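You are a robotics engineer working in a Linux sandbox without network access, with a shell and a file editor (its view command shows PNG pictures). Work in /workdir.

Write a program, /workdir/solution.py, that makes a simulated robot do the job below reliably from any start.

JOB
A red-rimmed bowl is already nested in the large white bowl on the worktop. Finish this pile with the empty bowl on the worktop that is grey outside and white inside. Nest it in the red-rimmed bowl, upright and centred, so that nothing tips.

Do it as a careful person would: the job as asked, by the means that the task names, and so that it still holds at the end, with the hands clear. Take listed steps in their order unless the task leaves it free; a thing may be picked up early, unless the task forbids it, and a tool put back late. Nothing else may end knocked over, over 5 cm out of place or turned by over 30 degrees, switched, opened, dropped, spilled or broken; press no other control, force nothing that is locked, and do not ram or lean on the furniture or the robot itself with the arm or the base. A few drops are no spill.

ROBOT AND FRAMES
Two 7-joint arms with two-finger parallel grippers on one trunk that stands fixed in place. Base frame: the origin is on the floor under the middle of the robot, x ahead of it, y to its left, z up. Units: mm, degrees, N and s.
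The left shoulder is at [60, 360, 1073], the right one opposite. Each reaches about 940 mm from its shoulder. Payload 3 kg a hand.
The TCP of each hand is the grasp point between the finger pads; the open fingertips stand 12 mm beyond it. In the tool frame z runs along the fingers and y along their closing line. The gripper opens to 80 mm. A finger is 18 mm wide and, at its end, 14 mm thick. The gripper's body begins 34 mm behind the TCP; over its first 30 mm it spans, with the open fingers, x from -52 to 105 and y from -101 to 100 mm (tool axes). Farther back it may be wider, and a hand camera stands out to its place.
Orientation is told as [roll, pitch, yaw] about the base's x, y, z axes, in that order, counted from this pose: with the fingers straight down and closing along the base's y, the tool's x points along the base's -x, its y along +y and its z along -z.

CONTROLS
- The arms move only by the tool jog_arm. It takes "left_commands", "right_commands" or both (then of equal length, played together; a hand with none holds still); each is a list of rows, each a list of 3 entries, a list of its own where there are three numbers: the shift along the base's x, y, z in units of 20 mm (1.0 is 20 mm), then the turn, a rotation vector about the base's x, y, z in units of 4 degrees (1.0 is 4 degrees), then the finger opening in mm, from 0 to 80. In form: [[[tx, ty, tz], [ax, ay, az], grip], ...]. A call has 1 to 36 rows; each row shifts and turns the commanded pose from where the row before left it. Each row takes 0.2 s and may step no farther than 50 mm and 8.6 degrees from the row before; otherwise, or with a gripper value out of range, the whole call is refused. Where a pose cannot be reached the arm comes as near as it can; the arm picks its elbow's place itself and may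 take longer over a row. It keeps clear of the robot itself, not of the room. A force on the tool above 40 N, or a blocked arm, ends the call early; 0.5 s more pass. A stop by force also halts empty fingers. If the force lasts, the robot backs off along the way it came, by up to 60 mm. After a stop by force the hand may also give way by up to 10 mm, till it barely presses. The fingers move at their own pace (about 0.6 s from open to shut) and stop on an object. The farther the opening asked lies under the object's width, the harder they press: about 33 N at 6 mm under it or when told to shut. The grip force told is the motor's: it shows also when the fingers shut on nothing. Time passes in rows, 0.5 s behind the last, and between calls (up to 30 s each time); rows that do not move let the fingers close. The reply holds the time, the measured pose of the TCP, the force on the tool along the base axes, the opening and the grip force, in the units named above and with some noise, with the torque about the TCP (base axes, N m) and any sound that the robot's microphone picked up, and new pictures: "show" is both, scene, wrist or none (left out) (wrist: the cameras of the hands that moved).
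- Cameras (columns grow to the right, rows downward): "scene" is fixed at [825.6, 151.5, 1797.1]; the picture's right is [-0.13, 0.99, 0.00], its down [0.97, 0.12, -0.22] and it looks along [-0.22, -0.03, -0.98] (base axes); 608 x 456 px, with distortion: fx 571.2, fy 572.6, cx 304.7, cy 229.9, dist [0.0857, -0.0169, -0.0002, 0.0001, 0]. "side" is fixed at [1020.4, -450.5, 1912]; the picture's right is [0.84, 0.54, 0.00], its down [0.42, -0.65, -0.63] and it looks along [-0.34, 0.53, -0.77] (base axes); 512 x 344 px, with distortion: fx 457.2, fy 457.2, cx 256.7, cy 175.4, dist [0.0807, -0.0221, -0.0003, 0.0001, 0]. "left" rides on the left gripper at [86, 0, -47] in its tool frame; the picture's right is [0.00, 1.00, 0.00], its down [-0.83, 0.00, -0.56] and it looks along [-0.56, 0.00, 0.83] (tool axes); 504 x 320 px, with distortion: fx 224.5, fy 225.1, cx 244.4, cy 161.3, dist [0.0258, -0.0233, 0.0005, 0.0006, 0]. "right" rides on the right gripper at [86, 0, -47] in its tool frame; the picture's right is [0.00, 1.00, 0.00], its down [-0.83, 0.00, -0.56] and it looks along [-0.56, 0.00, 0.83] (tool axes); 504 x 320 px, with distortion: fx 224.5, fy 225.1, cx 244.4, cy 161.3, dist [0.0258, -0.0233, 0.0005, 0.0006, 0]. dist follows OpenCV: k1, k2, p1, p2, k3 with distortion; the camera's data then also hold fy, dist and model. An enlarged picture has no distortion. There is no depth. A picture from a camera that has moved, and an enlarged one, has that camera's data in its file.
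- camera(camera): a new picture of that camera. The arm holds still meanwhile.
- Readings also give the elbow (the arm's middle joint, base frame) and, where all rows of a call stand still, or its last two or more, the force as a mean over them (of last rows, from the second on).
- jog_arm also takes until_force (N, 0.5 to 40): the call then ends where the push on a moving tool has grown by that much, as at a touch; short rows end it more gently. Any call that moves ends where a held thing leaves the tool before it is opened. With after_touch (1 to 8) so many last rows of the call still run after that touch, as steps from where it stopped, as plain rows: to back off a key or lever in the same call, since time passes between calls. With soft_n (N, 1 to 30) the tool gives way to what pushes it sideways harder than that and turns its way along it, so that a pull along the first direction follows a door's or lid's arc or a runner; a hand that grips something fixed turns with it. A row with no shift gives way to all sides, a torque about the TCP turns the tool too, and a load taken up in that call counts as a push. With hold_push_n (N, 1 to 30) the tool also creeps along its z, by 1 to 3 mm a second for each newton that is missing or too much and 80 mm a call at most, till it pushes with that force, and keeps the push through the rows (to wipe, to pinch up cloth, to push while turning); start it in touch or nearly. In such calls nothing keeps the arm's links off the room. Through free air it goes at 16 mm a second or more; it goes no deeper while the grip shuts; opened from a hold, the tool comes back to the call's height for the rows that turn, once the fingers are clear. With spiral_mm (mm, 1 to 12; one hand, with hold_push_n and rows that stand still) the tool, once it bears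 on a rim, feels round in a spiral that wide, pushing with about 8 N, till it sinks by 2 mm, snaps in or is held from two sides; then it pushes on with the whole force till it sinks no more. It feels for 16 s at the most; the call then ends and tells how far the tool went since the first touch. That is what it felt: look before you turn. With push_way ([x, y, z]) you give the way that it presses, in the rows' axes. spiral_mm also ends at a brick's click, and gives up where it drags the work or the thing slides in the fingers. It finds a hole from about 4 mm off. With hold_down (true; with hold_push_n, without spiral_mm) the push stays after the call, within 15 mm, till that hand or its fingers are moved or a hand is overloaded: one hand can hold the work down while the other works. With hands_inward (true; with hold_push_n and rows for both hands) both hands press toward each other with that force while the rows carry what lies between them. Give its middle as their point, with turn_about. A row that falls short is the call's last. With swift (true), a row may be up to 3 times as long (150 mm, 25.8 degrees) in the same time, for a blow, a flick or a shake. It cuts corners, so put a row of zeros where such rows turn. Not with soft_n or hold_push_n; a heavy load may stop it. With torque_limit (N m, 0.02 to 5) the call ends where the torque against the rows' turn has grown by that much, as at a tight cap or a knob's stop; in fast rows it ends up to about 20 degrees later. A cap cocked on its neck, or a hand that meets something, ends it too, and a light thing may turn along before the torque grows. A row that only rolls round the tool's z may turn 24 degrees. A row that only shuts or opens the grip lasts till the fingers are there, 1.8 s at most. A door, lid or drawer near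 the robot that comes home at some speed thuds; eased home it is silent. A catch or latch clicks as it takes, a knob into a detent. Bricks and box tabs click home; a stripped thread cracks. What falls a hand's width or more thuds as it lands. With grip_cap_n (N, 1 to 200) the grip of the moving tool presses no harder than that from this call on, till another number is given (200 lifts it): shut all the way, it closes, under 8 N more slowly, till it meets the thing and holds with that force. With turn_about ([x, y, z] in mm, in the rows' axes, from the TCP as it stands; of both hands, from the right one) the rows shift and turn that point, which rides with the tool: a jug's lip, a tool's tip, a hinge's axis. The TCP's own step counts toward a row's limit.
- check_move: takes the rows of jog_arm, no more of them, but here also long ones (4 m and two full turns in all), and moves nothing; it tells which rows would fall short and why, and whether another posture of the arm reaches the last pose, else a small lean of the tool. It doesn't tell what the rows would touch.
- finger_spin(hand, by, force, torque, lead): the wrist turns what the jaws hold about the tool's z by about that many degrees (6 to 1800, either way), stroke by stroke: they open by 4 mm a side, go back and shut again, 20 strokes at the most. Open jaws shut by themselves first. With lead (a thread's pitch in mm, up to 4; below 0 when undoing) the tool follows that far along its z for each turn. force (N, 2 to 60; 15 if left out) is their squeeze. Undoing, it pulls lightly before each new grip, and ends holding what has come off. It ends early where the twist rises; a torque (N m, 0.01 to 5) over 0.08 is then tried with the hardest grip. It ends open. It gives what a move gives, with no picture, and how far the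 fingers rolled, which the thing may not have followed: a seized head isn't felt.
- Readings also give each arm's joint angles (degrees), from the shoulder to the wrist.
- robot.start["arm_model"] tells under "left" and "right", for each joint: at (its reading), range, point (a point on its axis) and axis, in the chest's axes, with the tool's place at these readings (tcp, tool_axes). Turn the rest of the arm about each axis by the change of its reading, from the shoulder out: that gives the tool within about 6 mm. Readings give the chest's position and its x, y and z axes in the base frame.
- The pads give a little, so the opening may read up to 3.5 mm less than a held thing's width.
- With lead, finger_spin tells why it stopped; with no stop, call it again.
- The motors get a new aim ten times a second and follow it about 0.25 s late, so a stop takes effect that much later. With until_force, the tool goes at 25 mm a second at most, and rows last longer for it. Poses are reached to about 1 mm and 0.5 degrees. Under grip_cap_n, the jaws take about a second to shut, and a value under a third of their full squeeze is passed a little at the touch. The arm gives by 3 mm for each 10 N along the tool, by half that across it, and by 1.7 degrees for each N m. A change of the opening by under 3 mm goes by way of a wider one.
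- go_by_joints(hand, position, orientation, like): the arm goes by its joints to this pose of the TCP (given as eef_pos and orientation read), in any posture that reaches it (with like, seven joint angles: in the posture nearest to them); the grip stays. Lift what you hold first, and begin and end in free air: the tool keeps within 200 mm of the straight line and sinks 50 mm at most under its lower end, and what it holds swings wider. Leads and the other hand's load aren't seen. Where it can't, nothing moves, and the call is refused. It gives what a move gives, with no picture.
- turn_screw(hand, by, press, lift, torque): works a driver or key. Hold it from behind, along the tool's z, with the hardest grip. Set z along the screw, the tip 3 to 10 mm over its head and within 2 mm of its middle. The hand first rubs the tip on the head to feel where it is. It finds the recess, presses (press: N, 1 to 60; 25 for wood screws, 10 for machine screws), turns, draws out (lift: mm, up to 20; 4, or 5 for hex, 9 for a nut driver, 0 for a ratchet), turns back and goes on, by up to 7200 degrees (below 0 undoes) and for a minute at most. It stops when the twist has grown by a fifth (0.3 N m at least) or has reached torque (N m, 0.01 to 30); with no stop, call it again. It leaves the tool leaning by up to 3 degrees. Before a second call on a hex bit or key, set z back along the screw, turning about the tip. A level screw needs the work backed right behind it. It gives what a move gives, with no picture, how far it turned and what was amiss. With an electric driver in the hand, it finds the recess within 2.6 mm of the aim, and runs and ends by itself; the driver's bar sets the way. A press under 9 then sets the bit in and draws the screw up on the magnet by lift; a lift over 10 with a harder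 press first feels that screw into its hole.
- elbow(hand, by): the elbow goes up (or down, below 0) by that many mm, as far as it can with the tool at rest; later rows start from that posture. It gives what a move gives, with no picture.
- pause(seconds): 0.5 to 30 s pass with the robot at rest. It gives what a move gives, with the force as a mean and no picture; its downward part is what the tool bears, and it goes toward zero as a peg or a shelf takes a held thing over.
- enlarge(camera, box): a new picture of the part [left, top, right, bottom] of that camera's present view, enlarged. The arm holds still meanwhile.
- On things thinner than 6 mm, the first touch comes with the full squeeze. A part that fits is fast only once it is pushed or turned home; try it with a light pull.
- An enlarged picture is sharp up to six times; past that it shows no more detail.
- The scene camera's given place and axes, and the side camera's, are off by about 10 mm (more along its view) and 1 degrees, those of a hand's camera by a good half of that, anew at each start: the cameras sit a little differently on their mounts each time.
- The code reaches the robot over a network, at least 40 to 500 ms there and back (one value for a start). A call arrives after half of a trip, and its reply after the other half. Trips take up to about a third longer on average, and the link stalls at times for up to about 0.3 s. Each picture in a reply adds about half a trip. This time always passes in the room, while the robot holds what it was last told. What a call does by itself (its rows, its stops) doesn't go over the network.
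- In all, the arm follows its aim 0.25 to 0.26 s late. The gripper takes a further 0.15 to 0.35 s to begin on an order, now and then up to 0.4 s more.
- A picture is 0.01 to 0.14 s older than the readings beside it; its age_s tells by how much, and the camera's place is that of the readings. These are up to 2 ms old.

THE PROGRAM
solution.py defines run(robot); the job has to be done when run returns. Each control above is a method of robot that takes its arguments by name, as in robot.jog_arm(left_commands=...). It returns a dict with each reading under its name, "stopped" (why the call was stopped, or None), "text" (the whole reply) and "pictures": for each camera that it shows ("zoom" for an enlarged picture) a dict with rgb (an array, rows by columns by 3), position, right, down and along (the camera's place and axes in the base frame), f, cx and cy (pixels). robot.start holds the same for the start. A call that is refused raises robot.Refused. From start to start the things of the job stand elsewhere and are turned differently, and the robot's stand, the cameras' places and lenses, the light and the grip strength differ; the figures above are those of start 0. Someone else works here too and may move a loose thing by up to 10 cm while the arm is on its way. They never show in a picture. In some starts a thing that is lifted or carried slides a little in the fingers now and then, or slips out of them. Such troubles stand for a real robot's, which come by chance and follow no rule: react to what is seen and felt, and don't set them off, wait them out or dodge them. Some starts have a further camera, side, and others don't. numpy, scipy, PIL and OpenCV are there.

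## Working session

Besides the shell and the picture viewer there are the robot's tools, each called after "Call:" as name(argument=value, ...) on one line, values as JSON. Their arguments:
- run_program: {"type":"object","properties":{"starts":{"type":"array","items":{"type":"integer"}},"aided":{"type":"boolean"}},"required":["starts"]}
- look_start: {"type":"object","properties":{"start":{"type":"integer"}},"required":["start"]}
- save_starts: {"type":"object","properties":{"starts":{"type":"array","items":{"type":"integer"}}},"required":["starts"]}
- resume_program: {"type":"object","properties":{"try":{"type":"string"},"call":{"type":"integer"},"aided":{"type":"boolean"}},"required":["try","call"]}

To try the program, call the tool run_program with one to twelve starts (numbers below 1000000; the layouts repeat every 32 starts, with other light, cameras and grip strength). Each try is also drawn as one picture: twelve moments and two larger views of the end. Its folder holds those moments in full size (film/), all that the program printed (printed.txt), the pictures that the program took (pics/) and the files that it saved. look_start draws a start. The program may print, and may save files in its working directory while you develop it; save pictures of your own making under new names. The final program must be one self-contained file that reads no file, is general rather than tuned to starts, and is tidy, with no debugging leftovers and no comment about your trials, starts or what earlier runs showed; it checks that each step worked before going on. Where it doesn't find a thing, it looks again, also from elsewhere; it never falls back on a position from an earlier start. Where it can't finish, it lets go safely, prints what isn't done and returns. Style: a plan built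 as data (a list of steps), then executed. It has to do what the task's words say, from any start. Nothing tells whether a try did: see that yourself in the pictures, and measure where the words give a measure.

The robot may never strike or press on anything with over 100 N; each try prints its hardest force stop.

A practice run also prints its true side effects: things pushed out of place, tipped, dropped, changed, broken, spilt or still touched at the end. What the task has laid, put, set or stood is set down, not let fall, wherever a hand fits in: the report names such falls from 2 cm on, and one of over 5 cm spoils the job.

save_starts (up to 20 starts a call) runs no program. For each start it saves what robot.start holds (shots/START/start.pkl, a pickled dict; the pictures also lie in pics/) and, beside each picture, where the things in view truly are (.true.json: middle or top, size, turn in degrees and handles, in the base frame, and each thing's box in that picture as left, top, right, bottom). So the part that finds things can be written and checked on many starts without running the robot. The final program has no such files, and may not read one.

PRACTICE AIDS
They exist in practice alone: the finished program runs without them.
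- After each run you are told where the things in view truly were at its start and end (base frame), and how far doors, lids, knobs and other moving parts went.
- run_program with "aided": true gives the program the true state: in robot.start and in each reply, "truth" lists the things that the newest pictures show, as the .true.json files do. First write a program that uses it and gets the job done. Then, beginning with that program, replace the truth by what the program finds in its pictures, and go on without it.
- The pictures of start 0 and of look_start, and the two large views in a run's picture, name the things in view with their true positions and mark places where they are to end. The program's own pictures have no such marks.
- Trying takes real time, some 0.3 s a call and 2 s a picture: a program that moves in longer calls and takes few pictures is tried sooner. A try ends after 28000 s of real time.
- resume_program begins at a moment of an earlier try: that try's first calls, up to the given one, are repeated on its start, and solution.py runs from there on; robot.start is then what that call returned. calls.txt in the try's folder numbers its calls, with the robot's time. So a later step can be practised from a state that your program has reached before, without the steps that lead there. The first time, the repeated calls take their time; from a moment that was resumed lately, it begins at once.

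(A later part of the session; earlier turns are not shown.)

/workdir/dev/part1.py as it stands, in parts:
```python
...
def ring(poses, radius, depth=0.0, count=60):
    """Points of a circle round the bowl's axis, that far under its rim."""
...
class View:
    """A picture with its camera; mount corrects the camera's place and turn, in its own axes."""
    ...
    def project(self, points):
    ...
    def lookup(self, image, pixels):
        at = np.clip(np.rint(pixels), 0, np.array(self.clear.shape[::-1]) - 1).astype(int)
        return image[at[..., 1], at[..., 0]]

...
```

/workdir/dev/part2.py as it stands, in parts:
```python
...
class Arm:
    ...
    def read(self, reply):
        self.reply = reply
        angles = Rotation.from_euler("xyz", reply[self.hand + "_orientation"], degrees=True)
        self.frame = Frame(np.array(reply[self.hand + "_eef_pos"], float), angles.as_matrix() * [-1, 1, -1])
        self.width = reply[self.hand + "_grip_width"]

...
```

View /workdir/dev/a.png

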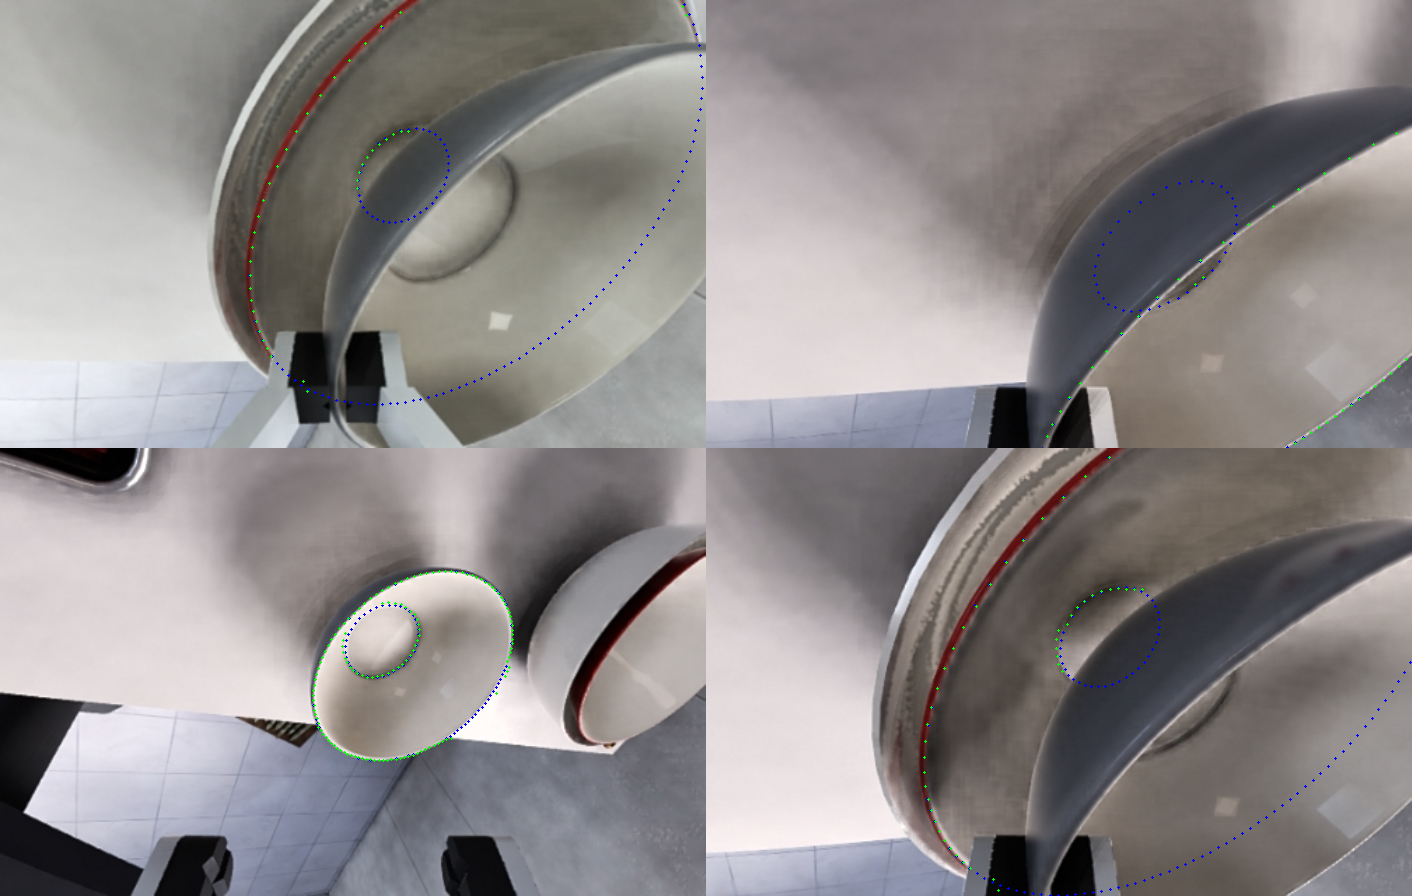

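```bash
cd /workdir && cat > dev/t9.py <<'EOF'
exec(open('dev/t8.py').read().split('P=grid')[0])
R=pickle.load(open('dev/t8.pkl','rb')); I={n:(p,tr) for n,p,tr in items}
def feat(r):
    v=View(I[r[0]][0]); pose=r[6]
    px=v.project(np.vstack([ring(pose,rad) for rad in (15,30,45,60)]))
    ok=v.lookup(v.clear,px)>0
    if not ok.any(): return np.array([9,9,9,9,9.])
    g=cv2.GaussianBlur(v.levels[...,1],(0,0),1.0); m=np.hypot(*np.gradient(g))
    lv=v.lookup(v.levels,px[ok]); mm=v.lookup(m,px[ok])
    return np.r_[np.percentile(mm,[50,75])*10,np.percentile(lv[:,1],85)-np.percentile(lv[:,1],15),np.median(lv[:,1])-np.percentile(v.levels[...,1],75),np.median(lv[:,0]-lv[:,2])]
for r in sorted([r for r in R if r[1]>40 and r[2]>0.58 and not r[0].startswith('shot')],key=lambda r:-r[3]):
    f=feat(r)
    if f[1]<0.55 and f[3]>-1.1: print(r[0][5:40].ljust(36),np.array(r[1:6]),f,r[6])
import glob
print(sorted(round(json.load(open(f)).get('f',0)) for f in glob.glob('runs/00[46]*/pics/000_left.json')))
print(sorted(round(json.load(open(f)).get('f',0)) for f in glob.glob('runs/00[46]*/pics/000_scene.json')))
EOF
python dev/t9.py; cat runs/006_start40/pics/000_left.json | tr -d ' \n'; echo;  cat runs/006_start37/pics/000_left.json | tr -d ' \n'; echo; grep -h mount runs/006*/log.txt
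```

```text
004_start5:9:lift2:left              [ 252.31    0.67    0.50   59.00    6.00] [ 0.13  0.46  2.06 -0.08 -0.07] [679.64 480.85 926.08   1.89  -1.16]
005_start8:25:measure_pile:left      [ 358.01    0.64    0.50   42.00    5.00] [ 0.33  0.51  0.53 -0.10 -0.04] [1003.20  271.89  913.05    2.79   -0.08]
005_start8:48:spot<sightings:left    [ 129.05    0.68    0.50   41.00    7.00] [ 0.21  0.47  0.44 -0.22 -0.01] [820.34 127.78 929.27 -11.66   9.27]
004_start6:10:over:scene             [ 634.41    0.62    0.43   51.00    8.00] [ 0.13  0.27  0.29 -0.47 -0.06] [498.03 527.12 923.49  -9.79  14.63]
004_start5:1:start:left              [ 274.67    0.62    0.42   90.00   20.00] [ 0.29  0.45  0.39 -0.86  0.11] [625.54 515.62 917.83  -2.53   1.24]
005_start12:3:spot<sightings:scene   [ 579.77    0.59    0.38   51.00   12.00] [ 0.06  0.17  0.43 -0.32 -0.17] [1058.89 -174.14  930.29  -12.54   18.44]
004_start12:1:start:scene            [ 364.41    0.62    0.33   99.00   21.00] [ 0.13  0.39  0.29 -0.02 -0.13] [ 450.70 -131.46  932.29    5.13  -10.03]
004_start6:1:start:scene             [ 410.14    0.67    0.31   51.00    8.00] [ 0.11  0.29  0.31 -0.49 -0.06] [495.47 525.44 922.08  -8.02  16.25]
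005_start12:1:spot<sightings:scene   [ 367.64    0.62    0.28   98.00   17.00] [ 0.13  0.38  0.29 -0.03 -0.12] [ 446.17 -133.02  925.40    3.63  -10.16]
004_start10:11:lower:left            [ 242.87    0.63    0.27   37.00    3.00] [ 0.25  0.50  1.15 -0.32  0.06] [862.72 291.60 923.12   0.54 -11.34]
005_start8:48:spot<sightings:left    [ 280.22    0.60    0.25   58.00    3.00] [ 0.09  0.34  1.51  0.25 -0.04] [518.03 292.11 925.58   2.92  -0.72]
004_start10:9:lift2:left             [ 272.64    0.61    0.23   68.00    4.00] [ 0.13  0.33  2.03 -0.14  0.00] [603.61 437.95 916.10   1.48  -2.93]
004_start11:1:start:left             [ 413.25    0.66    0.23   47.00    7.00] [ 0.24  0.29  0.94  0.03  0.18] [514.15 536.32 927.17   1.43  -1.01]
004_start3:1:start:left              [ 217.46    0.62    0.23   83.00    6.00] [ 0.09  0.17  0.15  0.11 -0.01] [876.02  43.59 938.02  -2.98  -1.24]
004_start9:1:start:right             [ 219.80    0.61    0.20   79.00    8.00] [ 0.10  0.18  0.28  0.12  0.10] [882.71 -17.83 934.47   3.92 -11.23]
005_start12:6:spot<sightings:scene   [ 185.95    0.58    0.20   86.00   16.00] [ 0.12  0.30  1.41  0.18 -0.02] [440.05 126.67 899.49   0.44  -6.75]
004_start11:1:start:right            [ 247.98    0.64    0.19   95.00    3.00] [ 0.06  0.10  0.12  0.22  0.10] [878.00   7.63 962.08  10.37  -6.48]
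004_start5:1:start:left              [ 346.65    0.60    0.18   40.00    3.00] [ 0.04  0.07  0.06  0.01 -0.10] [367.00 180.58 918.08  -3.84   0.92]
004_start8:1:start:left              [ 512.10    0.77    0.17   64.00    8.00] [ 0.27  0.54  2.25 -0.29  0.02] [ 531.65  564.66  900.33    3.30    0.26]
004_start5:1:start:scene             [ 409.38    0.59    0.14   47.00    8.00] [ 0.05  0.07  0.10  0.10 -0.10] [381.39 502.23 928.28   3.64  -2.47]
004_start5:4:vbowl:left              [ 247.37    0.82    0.12   40.00    1.00] [ 0.05  0.08  0.17  0.04  0.05] [909.55 112.43 918.57  -4.28  -6.73]
004_start8:1:start:left              [ 511.15    0.65    0.12   67.00    7.00] [ 0.28  0.45  2.12 -0.21  0.02] [538.77 565.98 898.13   1.03  -2.79]
004_start8:1:start:left              [ 490.43    0.69    0.12   70.00    8.00] [ 0.28  0.42  1.11 -0.13  0.02] [544.62 546.41 908.89  -2.95  -3.17]
004_start3:1:start:side              [ 246.72    0.60    0.12   96.00    7.00] [ 0.04  0.07  0.06  0.04 -0.20] [ 470.32   36.27  899.93    6.19    7.11]
004_start4:10:over:scene             [ 281.41    0.59    0.10   90.00    5.00] [ 0.11  0.27  0.25  0.28 -0.04] [644.90 -34.49 922.73   1.18   8.83]
004_start5:1:start:side              [ 203.86    0.58    0.10   96.00    4.00] [ 0.08  0.16  0.20  0.10  0.10] [851.05 113.06 948.59  -6.65   9.71]
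004_start6:3:vpile:left              [ 386.66    0.75    0.09   34.00    1.00] [ 0.31  0.46  0.17 -0.38  0.07] [931.90 431.28 934.55  -4.77 -13.72]
004_start3:1:start:right             [ 222.07    0.64    0.08   90.00    1.00] [ 0.05  0.08  0.11  0.19 -0.11] [ 876.53   41.47  960.10    3.75   10.14]
004_start11:3:vpile:left             [ 365.23    0.74    0.08   36.00    1.00] [ 0.29  0.45  0.22 -0.29  0.09] [933.71 432.93 928.40  -5.45 -10.21]
005_start8:29:measure_bowl:left      [ 239.88    0.65    0.08   97.00    3.00] [ 0.08  0.15  0.21 -0.17 -0.20] [504.46 -57.53 916.38  -5.19   3.59]
004_start5:1:start:scene             [ 408.94    0.74    0.07   66.00    4.00] [ 0.05  0.09  0.10  0.10 -0.10] [383.83 502.37 882.60  -7.04  -2.88]
004_start14:4:vbowl:left             [ 197.95    0.60    0.07   43.00    2.00] [ 0.06  0.25  2.12 -0.01  0.01] [817.88 101.87 906.25  -3.30  -3.13]
004_start7:4:vbowl:left              [ 208.38    0.70    0.05   43.00    2.00] [ 0.03  0.25  0.72 -0.17  0.01] [800.39 103.79 926.57  -9.34  -0.23]
004_start3:1:start:left              [ 262.27    0.58    0.05   83.00    4.00] [ 0.06  0.10  0.11  0.14 -0.02] [892.48 -12.90 928.59  -3.74  -2.19]
004_start11:1:start:side             [ 320.08    0.69    0.04   97.00    1.00] [ 0.08  0.10  0.12 -0.11 -0.10] [ 707.27 -157.51  912.30   -2.91    5.51]
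004_start10:1:start:right            [ 243.30    0.61    0.00   91.00    0.00] [ 0.05  0.08  0.11  0.14  0.02] [ 830.02   69.81  950.60    1.99    7.76]
004_start10:4:vbowl:left             [ 288.18    0.69    0.00   38.00    0.00] [ 0.04  0.08  0.10  0.04  0.07] [889.21  84.63 920.93  -4.23   1.10]
004_start10:9:lift2:left             [ 396.74    0.83    0.00   42.00    0.00] [ 0.17  0.32  0.33 -0.17  0.05] [748.35 551.20 920.68  -0.95  -0.76]
004_start11:1:start:right            [ 230.65    0.64    0.00   85.00    2.00] [ 0.05  0.09  0.10  0.21  0.10] [ 859.89   17.09  972.73    6.48    2.20]
004_start11:1:start:left             [ 439.32    0.64    0.00   38.00    0.00] [ 0.24  0.28  0.61  0.15  0.20] [507.25 561.95 920.01  -2.45  -2.55]
004_start11:1:start:left             [ 284.94    0.74    0.00  104.00    0.00] [ 0.04  0.08  0.06  0.17  0.12] [902.78 -25.94 930.75   0.65  -6.11]
004_start11:1:start:side             [ 472.52    0.98    0.00   45.00    0.00] [ 0.32  0.46  0.49 -0.15  0.05] [433.11 559.21 922.49 -17.52  -4.87]
004_start11:1:start:side             [ 531.83    0.61    0.00   88.00    0.00] [ 0.05  0.07  0.08 -0.19 -0.09] [ 708.48 -369.47  919.71   -1.13    3.77]
004_start11:1:start:side             [ 446.53    0.75    0.00   48.00    0.00] [ 0.23  0.36  0.51 -0.31  0.05] [450.66 539.57 922.82  -7.08  -8.80]
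004_start11:1:start:side             [ 520.33    0.69    0.00  104.00    0.00] [ 0.04  0.05  0.05 -0.01 -0.09] [ 381.20 -257.52  917.62  -12.00   10.62]
004_start11:4:vbowl:left             [ 212.88    0.60    0.00   41.00    0.00] [ 0.05  0.07  0.13 -0.03  0.13] [863.87  40.80 924.98   3.72  -8.28]
004_start11:4:vbowl:left             [ 377.37    0.66    0.00   39.00    0.00] [ 0.03  0.04  0.05  0.24  0.11] [803.68 521.33 929.77  -4.73 -12.80]
004_start11:9:lift2:left             [ 359.37    0.82    0.00   47.00    0.00] [ 0.22  0.51  0.35  0.10  0.10] [781.93 492.85 918.01  -2.07  -0.91]
004_start11:22:open:left             [ 222.30    0.59    0.00   45.00    0.00] [ 0.13  0.32  0.18 -0.05  0.07] [ 1090.40    18.05   917.39     1.85     0.23]
004_start12:4:vbowl:left             [ 279.32    1.00    0.00   45.00    0.00] [ 0.06  0.09  0.15  0.08 -0.01] [862.68  71.82 919.88  -3.22  -7.06]
004_start12:5:pre:left               [ 273.85    0.60    0.00   74.00    0.00] [ 0.24  0.48  0.54 -0.19 -0.08] [876.74 264.90 913.28   1.37  -5.91]
004_start12:8:lift:left              [ 226.38    0.71    0.00   41.00    0.00] [ 0.20  0.53  0.23 -0.50 -0.08] [ 751.15  375.03  915.35    1.52    1.28]
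004_start12:9:lift2:left             [ 461.77    0.63    0.00   58.00    0.00] [ 0.05  0.20  0.19 -0.07 -0.04] [1021.75  214.98  916.20   -0.35    0.65]
004_start12:9:lift2:left             [ 260.36    0.67    0.00   35.00    0.00] [ 0.09  0.51  2.04 -0.16 -0.01] [779.13  70.39 919.97 -11.31  -1.30]
004_start13:1:start:right            [ 287.72    0.64    0.00   93.00    0.00] [ 0.05  0.07  0.07  0.17  0.02] [868.29   5.49 972.11   6.95  -4.67]
004_start13:1:start:left             [ 239.45    0.65    0.00   99.00    0.00] [ 0.04  0.06  0.06 -0.02 -0.04] [928.51 166.76 926.68   0.62  -0.98]
004_start13:5:pre:left               [ 204.17    0.59    0.00   58.00    0.00] [ 0.18  0.38  0.57  0.04 -0.04] [900.74 254.83 921.37   0.54  -1.09]
004_start13:5:pre:left               [ 238.34    0.84    0.00   61.00    0.00] [ 0.16  0.33  0.25  0.17 -0.03] [935.51 250.89 917.04   3.58  -2.28]
004_start13:5:pre:left               [ 211.52    0.76    0.00   65.00    0.00] [ 0.17  0.37  0.56  0.07 -0.04] [909.21 242.31 919.56   1.91  -4.83]
004_start13:5:pre:left               [ 228.79    0.62    0.00   63.00    0.00] [ 0.20  0.48  0.64 -0.03 -0.05] [922.80 273.16 912.22  -2.95   1.17]
004_start13:6:down:left              [ 201.28    0.93    0.00   41.00    0.00] [ 0.12  0.27  0.08  0.27 -0.04] [ 899.24  234.98  918.47    1.93    2.06]
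004_start13:6:down:left              [ 177.93    0.86    0.00   40.00    0.00] [ 0.12  0.28  0.52  0.20 -0.05] [875.81 225.63 914.24   1.16  -3.90]
004_start13:7:shut:left              [ 200.41    0.87    0.00   38.00    0.00] [ 0.08  0.13  0.06  0.28 -0.05] [ 898.35  234.43  920.33    1.11    3.40]
004_start13:7:shut:left              [ 183.40    0.92    0.00   36.00    0.00] [ 0.16  0.29  0.11  0.25 -0.05] [881.30 224.66 915.63   2.70  -2.94]
004_start13:8:lift:left              [ 226.35    0.94    0.00   53.00    0.00] [ 0.14  0.26  0.12  0.23 -0.04] [921.81 243.39 915.91   3.21  -0.95]
004_start13:8:lift:left              [ 202.94    0.78    0.00   46.00    0.00] [ 0.23  0.43  0.32  0.19 -0.03] [898.66 234.13 915.81   2.21  -4.35]
004_start13:8:lift:left              [ 231.62    0.63    0.00   33.00    0.00] [ 0.16  0.50  0.17  0.24 -0.04] [ 927.72  224.45  918.11    0.43    1.33]
004_start13:9:lift2:left             [ 238.80    0.82    0.00   27.00    0.00] [ 0.07  0.10  0.06 -0.12 -0.01] [809.78  49.14 919.29  -0.13   1.54]
004_start13:10:over:left             [ 373.32    0.86    0.00   43.00    0.00] [ 0.28  0.48  0.55 -0.17 -0.06] [969.92 365.22 918.15  -2.13   1.08]
004_start13:10:over:left             [ 383.83    0.83    0.00   41.00    0.00] [ 0.30  0.44  0.50 -0.23 -0.06] [976.03 374.28 916.33  -3.04  -0.99]
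004_start13:11:lower:left            [ 241.06    0.66    0.00   26.00    0.00] [ 0.16  0.49  0.66 -0.11 -0.03] [887.10 254.45 916.20  -6.45   3.20]
004_start13:12:lower2:left           [ 151.38    0.62    0.00   78.00    0.00] [ 0.07  0.10  0.11  0.06  0.00] [ 1008.99    84.06   937.58     4.63     2.50]
004_start13:12:lower2:left           [ 206.11    0.74    0.00   26.00    0.00] [ 0.38  0.43  0.53 -0.34 -0.03] [869.67 221.93 923.17   0.74  -5.59]
004_start13:12:lower2:left           [ 179.46    0.59    0.00   68.00    0.00] [ 0.07  0.12  0.11  0.05  0.01] [ 1040.74    79.58   931.95     5.18     0.84]
004_start14:1:start:side             [ 770.69    0.59    0.00   89.00    6.00] [ 0.07  0.10  0.08 -0.15 -0.19] [ 451.24 -524.22  935.66   -4.36    0.26]
004_start14:4:vbowl:left             [ 297.27    0.60    0.00   95.00    0.00] [ 0.28  0.47  0.40 -0.05  0.00] [ 936.29  322.01  928.21    1.63    2.24]
004_start14:5:pre:left               [ 321.38    0.79    0.00   76.00    0.00] [ 0.21  0.53  0.36  0.07  0.00] [961.83 322.71 915.78   3.10  -0.72]
004_start14:5:pre:left               [ 335.55    0.76    0.00   76.00    0.00] [ 0.21  0.51  0.34  0.07  0.00] [974.36 329.73 913.10   2.93  -0.69]
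004_start14:6:down:left              [ 267.74    0.92    0.00   49.00    0.00] [ 0.11  0.29  0.09  0.08  0.01] [ 915.45  291.52  917.42    1.45    0.44]
004_start14:6:down:left              [ 254.14    0.90    0.00   49.00    0.00] [ 0.11  0.20  0.08  0.09  0.01] [ 903.29  284.45  918.79    1.56    0.51]
004_start14:6:down:left              [ 282.36    0.85    0.00   52.00    0.00] [ 0.11  0.42  0.09  0.08  0.01] [ 927.50  302.21  916.15    1.36    0.90]
004_start14:7:shut:left              [ 253.25    0.94    0.00   47.00    0.00] [ 0.11  0.36  0.10  0.07  0.01] [ 907.36  286.50  917.83    1.36    0.09]
004_start14:7:shut:left              [ 267.10    0.90    0.00   48.00    0.00] [ 0.11  0.37  0.10  0.08  0.01] [ 919.71  293.74  916.65    1.18    0.19]
004_start14:8:lift:left              [ 261.35    0.65    0.00   63.00    0.00] [ 0.15  0.49  0.24  0.05  0.00] [ 908.67  303.06  920.11    0.46    1.56]
004_start14:10:over:left             [ 385.64    0.81    0.00   31.00    0.00] [ 0.27  0.39  0.30 -0.23  0.08] [949.71 453.19 920.18  -5.49  -0.63]
004_start14:11:lower:left            [ 250.44    0.70    0.00   23.00    0.00] [ 0.25  0.37  0.31 -0.29  0.07] [871.36 331.79 905.74  -4.74   8.96]
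004_start3:1:start:left              [ 452.38    0.78    0.00   41.00    0.00] [ 0.31  0.35  0.72 -0.07 -0.02] [500.07 562.46 923.09   3.15  -3.50]
004_start3:4:vbowl:left              [ 359.08    0.70    0.00   46.00    0.00] [ 0.06  0.09  0.11  0.03 -0.06] [794.00 494.05 922.46   0.06  -5.16]
004_start3:4:vbowl:left              [ 405.07    0.68    0.00   59.00    0.00] [ 0.04  0.08  0.04 -0.09 -0.06] [1093.00  144.50  914.48    3.46   -5.26]
004_start3:5:pre:left                [ 158.48    0.82    0.00   37.00    0.00] [ 0.05  0.15  0.19 -0.16 -0.06] [801.38  40.29 920.01 -10.73   5.30]
004_start3:6:down:left               [ 216.23    0.91    0.00   54.00    0.00] [ 0.15  0.34  0.10  0.12 -0.06] [ 864.55  275.84  917.26    2.33    0.94]
004_start3:7:shut:left               [ 221.27    0.91    0.00   54.00    0.00] [ 0.15  0.35  0.10  0.11 -0.06] [ 869.10  277.13  916.97    2.39    0.85]
004_start3:10:over:left              [ 375.31    0.62    0.00   27.00    0.00] [ 0.28  0.47  0.42 -0.32 -0.01] [948.91 371.07 918.08   0.66  -1.48]
004_start3:11:lower:left             [ 226.27    0.67    0.00   49.00    0.00] [ 0.14  0.29  0.46 -0.01 -0.07] [870.87 233.19 900.43  -6.70  14.48]
004_start3:20:open:left              [ 86.32   0.61   0.00  71.00   0.00] [ 0.05  0.09  0.25 -0.05 -0.01] [ 949.78   56.07  932.48    4.00    1.24]
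004_start4:1:start:right             [ 287.73    0.61    0.00   83.00    0.00] [ 0.07  0.11  0.10  0.23  0.02] [ 919.96    9.97  943.70    1.00    3.21]
004_start4:1:start:right             [ 286.41    0.62    0.00   83.00    0.00] [ 0.07  0.11  0.10  0.23  0.02] [ 928.41   14.13  938.96    0.45    3.03]
004_start4:1:start:left              [ 192.44    0.74    0.00  110.00    0.00] [ 0.07  0.09  0.12 -0.13 -0.04] [956.05 141.76 940.05  -2.34  -3.35]
004_start4:4:vbowl:left              [ 210.60    0.70    0.00   48.00    0.00] [ 0.03  0.05  0.08  0.08 -0.05] [973.46 131.62 918.16   1.24  -2.19]
004_start4:5:pre:left                [ 179.98    0.76    0.00   53.00    0.00] [ 0.29  0.49  0.56  0.00 -0.05] [999.74 241.49 912.91   0.58  -3.58]
004_start4:5:pre:left                [ 187.93    0.85    0.00   49.00    0.00] [ 0.26  0.48  0.40  0.10 -0.05] [1007.91  241.47  914.76    3.33   -1.91]
< truncated lines 102-130 >
...  0.00   82.00    0.00] [ 0.08  0.15  0.10  0.02  0.11] [ 1006.82    86.53   931.34     6.79     3.18]
004_start7:1:start:left              [ 319.37    0.61    0.00   85.00    0.00] [ 0.04  0.08  0.04 -0.03  0.00] [ 948.29  229.23  919.59    0.29    1.61]
004_start7:3:vpile:left              [ 186.50    0.59    0.00   90.00    1.00] [ 0.05  0.19  1.25 -0.03  0.01] [ 804.82  281.84  934.94    1.37    3.76]
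004_start7:4:vbowl:left              [ 319.49    1.00    0.00   33.00    0.00] [ 0.03  0.04  0.03  0.10  0.04] [930.97 117.70 914.63  -2.32  -7.79]
004_start7:5:pre:left                [ 305.16    0.60    0.00   66.00    0.00] [ 0.23  0.52  0.51 -0.36 -0.01] [917.50 321.40 914.63  -2.32  -3.53]
004_start7:6:down:left               [ 299.80    0.74    0.00   50.00    0.00] [ 0.17  0.50  0.10 -0.02  0.00] [ 913.51  316.53  916.52    2.63    0.67]
004_start7:8:lift:left               [ 303.95    0.77    0.00   53.00    0.00] [ 0.19  0.52  0.35 -0.07 -0.01] [922.23 303.26 916.31   2.64  -2.46]
004_start7:8:lift:left               [ 327.58    0.81    0.00   62.00    0.00] [ 0.14  0.40  0.08 -0.04 -0.01] [ 943.01  316.68  916.86    2.34    1.48]
004_start7:8:lift:left               [ 310.40    0.77    0.00   52.00    0.00] [ 0.20  0.51  0.36 -0.07 -0.01] [928.06 306.12 915.25   2.54  -2.61]
004_start7:12:lower2:left            [ 111.74    0.59    0.00   68.00    0.00] [ 0.05  0.08  0.15 -0.01  0.05] [ 969.78  145.80  947.28    5.93    1.66]
004_start8:4:vbowl:left              [ 369.32    0.77    0.00   54.00    0.00] [ 0.09  0.44  0.38 -0.00 -0.03] [842.43 421.21 927.15  -1.80  -5.61]
004_start8:6:down:left               [ 288.86    0.92    0.00   50.00    0.00] [ 0.13  0.30  0.07  0.05 -0.05] [ 940.00  240.25  917.33    1.75    1.05]
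004_start8:6:down:left               [ 302.42    0.94    0.00   52.00    0.00] [ 0.15  0.29  0.07  0.05 -0.05] [ 953.17  244.86  915.79    1.66    1.07]
004_start8:6:down:left               [ 273.44    0.92    0.00   50.00    0.00] [ 0.13  0.30  0.08  0.05 -0.05] [ 924.94  235.00  919.03    1.85    1.10]
004_start8:6:down:left               [ 299.61    0.70    0.00   49.00    0.00] [ 0.11  0.34  0.08  0.06 -0.05] [ 955.74  235.43  916.00    2.13    1.19]
004_start8:7:shut:left               [ 294.10    0.92    0.00   50.00    0.00] [ 0.16  0.24  0.07  0.06 -0.05] [ 943.61  241.77  917.13    1.72    0.84]
004_start8:7:shut:left               [ 278.18    0.94    0.00   48.00    0.00] [ 0.15  0.28  0.06  0.06 -0.05] [ 928.06  236.38  918.95    1.86    0.80]
004_start8:7:shut:left               [ 306.25    0.79    0.00   53.00    0.00] [ 0.12  0.36  0.08  0.07 -0.05] [ 960.84  237.16  915.60    2.08    1.01]
004_start8:7:shut:left               [ 305.14    0.94    0.00   50.00    0.00] [ 0.14  0.21  0.08  0.06 -0.05] [ 954.31  245.57  915.97    1.64    0.77]
004_start8:8:lift:left               [ 319.45    0.88    0.00   66.00    0.00] [ 0.16  0.30  0.13  0.01 -0.05] [ 965.49  248.26  917.09    2.32    1.45]
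004_start8:8:lift:left               [ 334.39    0.91    0.00   67.00    0.00] [ 0.17  0.31  0.11  0.01 -0.05] [ 979.83  253.28  914.84    2.20    1.38]
004_start8:11:lower:left             [ 266.12    0.65    0.00   24.00    0.00] [ 0.23  0.53  0.47 -0.34  0.03] [953.85 241.15 921.30  -2.88  -4.86]
004_start8:11:lower:left             [ 251.65    0.58    0.00   31.00    0.00] [ 0.19  0.45  0.47 -0.25 -0.03] [926.69 226.82 909.30  -4.30   7.41]
004_start8:12:lower2:left            [ 205.32    0.71    0.00   34.00    0.00] [ 0.21  0.49  0.54 -0.18 -0.01] [909.77 183.67 907.28  -2.39  10.87]
004_start8:21:open:left              [ 107.75    0.59    0.00   63.00    0.00] [ 0.05  0.08  0.18 -0.02  0.02] [ 1005.26    20.47   934.01     4.19     2.65]
004_start9:1:start:side              [ 352.29    0.60    0.00   48.00    0.00] [ 0.05  0.06  0.14 -0.03  0.06] [1074.19   46.34  919.81   -1.88    2.92]
004_start9:1:start:side              [ 755.48    0.58    0.00   89.00    0.00] [ 0.06  0.13  0.05 -0.41 -0.06] [ 451.12 -554.70  920.38   -0.90   -0.75]
004_start9:1:start:side              [ 164.08    0.73    0.00   47.00    0.00] [ 0.11  0.15  0.20 -0.39  0.09] [888.72 204.74 923.55 -10.13   1.24]
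004_start9:4:vbowl:left              [ 245.89    0.84    0.00   43.00    0.00] [ 0.05  0.06  0.12  0.09  0.05] [935.40   1.12 918.30  -4.64  -8.06]
004_start9:5:pre:left                [ 263.60    0.61    0.00   83.00    0.00] [ 0.25  0.54  0.42 -0.03 -0.01] [988.94 219.00 912.32   2.96  -2.69]
004_start9:6:down:left               [ 200.19    0.82    0.00   52.00    0.00] [ 0.18  0.53  0.57 -0.01 -0.01] [931.57 187.58 914.05   1.09  -2.81]
004_start9:6:down:left               [ 203.60    0.78    0.00   48.00    0.00] [ 0.13  0.54  0.51  0.04 -0.01] [935.33 186.38 915.15   2.36  -2.34]
004_start9:6:down:left               [ 192.92    0.83    0.00   44.00    0.00] [ 0.24  0.53  0.33  0.01 -0.01] [ 901.43  244.24  917.91    1.42    2.76]
004_start9:10:over:left              [ 371.52    0.85    0.00   31.00    0.00] [ 0.33  0.50  0.32 -0.07  0.02] [981.58 337.54 922.32   5.11  -6.78]
004_start9:11:lower:left             [ 245.35    0.64    0.00   33.00    0.00] [ 0.13  0.33  0.36 -0.10  0.02] [898.77 217.35 900.44  -7.10  17.00]
004_start9:11:lower:left             [ 245.72    0.61    0.00   30.00    0.00] [ 0.10  0.25  0.39 -0.09  0.02] [882.57 218.03 904.37  -4.34  12.59]
004_start9:22:open:left              [ 65.61   0.60   0.00  77.00   0.00] [ 0.04  0.07  0.16 -0.06  0.08] [ 964.96   12.11  937.08    4.69    1.05]
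005_start12:8:measure_bowl:left      [ 286.51    0.65    0.00   74.00    0.00] [ 0.03  0.06  0.04  0.11 -0.01] [850.51  37.32 936.41   1.06  -1.72]
005_start12:8:measure_bowl:left      [ 326.91    0.62    0.00   63.00    0.00] [ 0.02  0.04  0.03  0.11 -0.01] [ 886.47   17.49  923.17    2.25    0.91]
005_start12:8:measure_bowl:left      [ 311.37    0.65    0.00   75.00    0.00] [ 0.03  0.09  0.07  0.10  0.00] [857.78   4.01 925.82  -3.04  -4.68]
005_start12:8:measure_bowl:left      [ 304.65    0.66    0.00   73.00    0.00] [ 0.03  0.06  0.05  0.10 -0.01] [861.20  20.12 929.37  -0.10  -1.83]
005_start12:9:reach_round_rim:left   [ 334.98    0.98    0.00   51.00    0.00] [ 0.04  0.06  0.08  0.02  0.01] [872.96 -15.02 917.76  -0.91   3.86]
005_start12:9:reach_round_rim:left   [ 322.64    1.00    0.00   50.00    0.00] [ 0.04  0.05  0.07  0.02  0.01] [865.26  -4.86 920.59  -0.93   3.51]
005_start12:9:reach_round_rim:left   [ 350.21    0.98    0.00   52.00    0.00] [ 0.04  0.06  0.08  0.01  0.01] [882.42 -27.51 914.34  -0.93   4.24]
005_start12:13:lift_bowl:left        [ 425.39    0.61    0.00   93.00    0.00] [ 0.06  0.10  0.11 -0.06 -0.04] [ 892.50 -111.18  926.72    3.78   -3.18]
005_start12:13:lift_bowl:left        [ 418.97    0.60    0.00   80.00    0.00] [ 0.05  0.14  0.18 -0.13 -0.02] [ 818.21 -157.65  926.69    2.47   -2.04]
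005_start12:14:carry_to_pile:left    [ 385.63    0.67    0.00   98.00    0.00] [ 0.06  0.08  0.09 -0.06 -0.03] [1061.22 -215.67  924.50    2.19   -0.87]
005_start12:14:carry_to_pile:left    [ 386.35    0.61    0.00  101.00    0.00] [ 0.05  0.08  0.09 -0.05 -0.03] [1061.67 -216.74  925.74    2.74   -2.09]
005_start12:15:lower_bowl:left       [ 177.02    0.61    0.00   52.00    0.00] [ 0.02  0.03  0.14  0.18 -0.06] [ 680.58  122.50  914.89    2.42    0.06]
005_start12:17:lower_bowl:left       [ 89.52   0.59   0.00  73.00   0.00] [ 0.05  0.08  0.19 -0.02 -0.01] [897.79  -6.77 925.48   2.74  -1.26]
005_start8:7:measure_bowl:left       [ 184.54    0.79    0.00   60.00    0.00] [ 0.25  0.48  0.31 -0.16 -0.03] [871.65 146.06 914.61  -3.65  -8.25]
005_start8:7:measure_bowl:left       [ 217.46    0.76    0.00   47.00    0.00] [ 0.22  0.45  0.35 -0.02 -0.03] [915.09 105.38 916.88  -9.92   6.45]
005_start8:8:spot<sightings:left     [ 181.69    0.83    0.00   58.00    0.00] [ 0.26  0.49  0.31 -0.15 -0.02] [867.10 149.93 916.51  -3.38  -8.17]
005_start8:8:spot<sightings:left     [ 373.58    0.61    0.00   40.00    0.00] [ 0.05  0.16  0.59 -0.03 -0.12] [421.53 331.09 912.84  -2.88  -7.09]
005_start8:10:measure_bowl:left      [ 275.07    0.59    0.00   59.00    0.00] [ 0.03  0.06  0.07  0.07  0.01] [933.71 -62.25 925.23  -0.33  -1.55]
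005_start8:11:reach_round_rim:left   [ 293.80    1.00    0.00   34.00    0.00] [ 0.04  0.05  0.03 -0.10  0.05] [940.08 -86.92 918.18  -0.40   4.21]
005_start8:15:lift_bowl:left         [ 555.25    0.58    0.00   96.00    0.00] [ 0.06  0.12  0.04 -0.03 -0.01] [ 990.87 -379.59  920.78    2.61   -4.44]
005_start8:15:lift_bowl:left         [ 626.12    0.86    0.00   42.00    0.00] [ 0.07  0.11  0.03 -0.12 -0.07] [ 679.92 -536.26  919.46    0.08   -1.39]
005_start8:30:reach_round_rim:left   [ 234.51    0.62    0.00   38.00    0.00] [ 0.08  0.13  0.18 -0.24 -0.10] [506.53 -51.06 920.02   2.54  -0.90]
005_start8:34:lift_bowl:left         [ 612.97    0.74    0.00   36.00    0.00] [ 0.10  0.15  0.05 -0.08 -0.08] [ 510.09 -486.98  918.45   -1.01    0.45]
005_start8:47:measure_bowl:left      [ 155.56    0.61    0.00   54.00    0.00] [ 0.15  0.42  0.25 -0.20 -0.01] [840.65 148.40 922.23  -2.22  -0.93]
005_start8:47:measure_bowl:left      [ 155.49    0.76    0.00   63.00    0.00] [ 0.13  0.33  0.10 -0.18 -0.01] [849.01 127.56 914.77  -5.09  -9.87]
005_start8:47:measure_bowl:left      [ 176.19    0.79    0.00   61.00    0.00] [ 0.13  0.32  0.12 -0.19 -0.01] [873.95 113.48 914.87 -11.16  -7.48]
005_start8:47:measure_bowl:left      [ 194.27    0.61    0.00   54.00    0.00] [ 0.12  0.31  0.11 -0.20 -0.01] [894.83  90.03 909.55 -10.12  -4.29]
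005_start8:48:spot<sightings:left    [ 157.77    0.62    0.00   54.00    0.00] [ 0.18  0.38  0.26 -0.21 -0.01] [841.65 151.28 923.17  -1.14   0.05]
005_start8:48:spot<sightings:left    [ 181.87    0.62    0.00   37.00    0.00] [ 0.12  0.31  0.16 -0.18 -0.01] [881.82  99.23 921.15  -4.41   2.33]
005_start8:48:spot<sightings:left    [ 194.33    0.61    0.00   41.00    0.00] [ 0.11  0.29  0.15 -0.18 -0.01] [895.20  86.46 914.90  -6.16   1.23]
005_start8:49:measure_bowl:left      [ 246.31    0.60    0.00   79.00    0.00] [ 0.04  0.12  0.08  0.02  0.00] [913.25 -44.64 927.09  -2.31   3.07]
005_start8:49:measure_bowl:left      [ 311.28    0.62    0.00   64.00    0.00] [ 0.03  0.04  0.05  0.03 -0.00] [989.73 -36.25 913.87  -5.83   1.37]
005_start8:49:measure_bowl:left      [ 297.23    0.62    0.00   62.00    0.00] [ 0.03  0.04  0.05  0.03 -0.00] [979.02 -25.12 918.05  -6.48   0.08]
005_start8:50:reach_round_rim:left   [ 342.52    0.74    0.00   61.00    0.00] [ 0.17  0.36  0.17 -0.04 -0.04] [971.85 289.66 917.86  -0.63   0.48]
005_start8:50:reach_round_rim:left   [ 349.02    0.74    0.00   63.00    0.00] [ 0.18  0.35  0.17 -0.03 -0.04] [984.02 284.23 915.16  -0.80   0.72]
005_start8:50:reach_round_rim:left   [ 346.93    0.59    0.00   49.00    0.00] [ 0.18  0.35  0.17 -0.03 -0.04] [972.41 296.10 918.28  -0.93   0.30]
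005_start8:50:reach_round_rim:left   [ 337.41    0.72    0.00   60.00    0.00] [ 0.18  0.37  0.18 -0.04 -0.04] [961.71 294.17 920.13  -0.48   0.24]
005_start8:50:reach_round_rim:left   [ 324.05    0.67    0.00   68.00    0.00] [ 0.20  0.44  0.19 -0.04 -0.04] [ 958.02  277.36  918.40    1.87    2.57]
005_start8:50:reach_round_rim:left   [ 354.04    0.61    0.00   50.00    0.00] [ 0.18  0.35  0.18 -0.03 -0.04] [985.82 290.27 915.33  -1.15   0.47]
005_start8:54:measure_bowl:left      [ 291.50    0.67    0.00   57.00    0.00] [ 0.03  0.05  0.08  0.07  0.00] [949.00 -73.17 919.87  -0.25  -1.79]
005_start8:55:reach_round_rim:left   [ 300.41    0.63    0.00   27.00    0.00] [ 0.08  0.12  0.03 -0.15 -0.10] [ 466.28 -107.21  928.20   11.67    1.36]
005_start8:59:lift_bowl:left         [ 370.90    0.81    0.00   39.00    0.00] [ 0.22  0.42  0.31 -0.05  0.05] [383.33 -80.01 921.61   2.48  -0.18]
005_start8:59:lift_bowl:left         [ 385.12    0.71    0.00   39.00    0.00] [ 0.20  0.51  0.27 -0.07  0.05] [380.41 -96.98 908.09  -6.16  -0.24]
005_start8:59:lift_bowl:left         [ 611.35    0.70    0.00   50.00    0.00] [ 0.09  0.13  0.09 -0.27 -0.08] [ 412.09 -448.90  921.07   -4.33    2.09]
005_start8:61:lower_bowl:left        [ 382.65    0.62    0.00   45.00    0.00] [ 0.06  0.08  0.06  0.02 -0.08] [ 934.97 -394.30  922.31    0.70    1.88]
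005_start8:61:lower_bowl:left        [ 365.76    0.68    0.00   31.00    0.00] [ 0.06  0.07  0.03  0.02 -0.08] [ 868.70 -376.28  921.16    1.97    0.19]
005_start8:73:spot<sightings:left    [ 162.56    0.61    0.00   39.00    0.00] [ 0.05  0.07  0.29 -0.24 -0.01] [842.65 160.12 914.10  -0.68  -2.41]
005_start8:79:lift_bowl:left         [ 528.80    0.72    0.00   93.00    0.00] [ 0.17  0.25  0.05 -0.12  0.02] [1041.65 -314.27  932.59    4.74   -8.99]
005_start8:79:lift_bowl:left         [ 528.62    0.74    0.00   97.00    0.00] [ 0.22  0.31  0.07 -0.12  0.02] [1030.11 -323.57  932.14    4.32   -9.43]
005_start8:86:inspect<level_bowl:le  [ 398.22    0.65    0.00   45.00    0.00] [ 0.10  0.17  0.05 -0.12 -0.09] [ 697.50 -355.55  908.44   -6.04   -2.19]
005_start8:92:inspect<level_bowl:le  [ 381.33    0.62    0.00   42.00    0.00] [ 0.13  0.26  0.25 -0.13 -0.09] [ 671.41 -311.34  909.61   -9.59    0.49]
[224, 224, 224, 224, 224, 224, 224, 224, 224, 224, 224, 224, 224, 224, 224, 224, 224, 224, 224, 224, 224, 224, 224, 224]
[453, 455, 484, 493, 500, 501, 501, 503, 506, 519, 524, 527, 533, 546, 547, 570, 601, 601, 601, 601, 601, 601, 601, 601]
{"position":[494.9,294.0,1220.1],"right":[0.0004,1.0,-0.0002],"down":[0.8272,-0.0002,0.562],"along":[0.562,-0.0003,-0.8272],"f":224.5,"cx":244.4,"cy":161.3,"fy":225.1,"dist":[0.0258,-0.0233,0.0005,0.0006,0],"model":"radial","age_s":0.048}
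{"position":[471.6,317.1,1308.0],"right":[-0.0003,1.0,0.0007],"down":[0.8262,-0.0001,0.5634],"along":[0.5634,0.0007,-0.8262],"f":224.5,"cx":244.4,"cy":161.3,"fy":225.1,"dist":[0.0258,-0.0233,0.0005,0.0006,0],"model":"radial","age_s":0.018}
      mount [-5.1 -1.1  4.5 -0.1  0.3 -0.0] [833.9  56.1 942.0   0.0   0.0]
      mount [-0.1 -2.5  1.9 -0.1  0.4  0.3] [870.0  20.7 942.0   0.0   0.0]
      mount [ 1.4 -2.9  5.2 -0.2  0.2 -0.1] [870.8  22.4 942.0   0.0   0.0]
      mount [ 0.2  1.6  7.9 -0.6 -0.1 -0.3] [870.8  22.3 942.0   0.0   0.0]
      mount [-0.7 -2.7 -5.4 -0.1 -0.1 -0.3] [905.1 -14.4 942.0   0.0   0.0]
      mount [-0.0  2.0  5.2  0.0  0.6  0.2] [870.2  92.0 942.0   0.0   0.0]
      mount [0.1 2.3 5.4 0.1 0.5 0.2] [870.5  91.9 942.0   0.0   0.0]
      mount [-1.3 -2.0  2.2 -0.2  0.0 -0.5] [870.0  22.0 942.0   0.0   0.0]
      mount [ 3.9  1.1  0.2 -0.6  0.8  0.1] [870.4  92.0 942.0   0.0   0.0]
      mount [ 1.7 -6.6 15.9  0.6 -0.1  0.3] [905.7 -15.4 942.0   0.0   0.0]
      mount [ 2.3 -0.1 -3.3  0.4  0.3 -0.1] [905.1 -14.9 942.0   0.0   0.0]
      mount [ 0.5 -0.0  1.2 -0.5  0.4 -0.1] [835.6  56.8 942.0   0.0   0.0]
      mount [-5.4  6.8 -0.5  0.3 -0.1  0.3] [869.4  20.5 942.0   0.0   0.0]
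```

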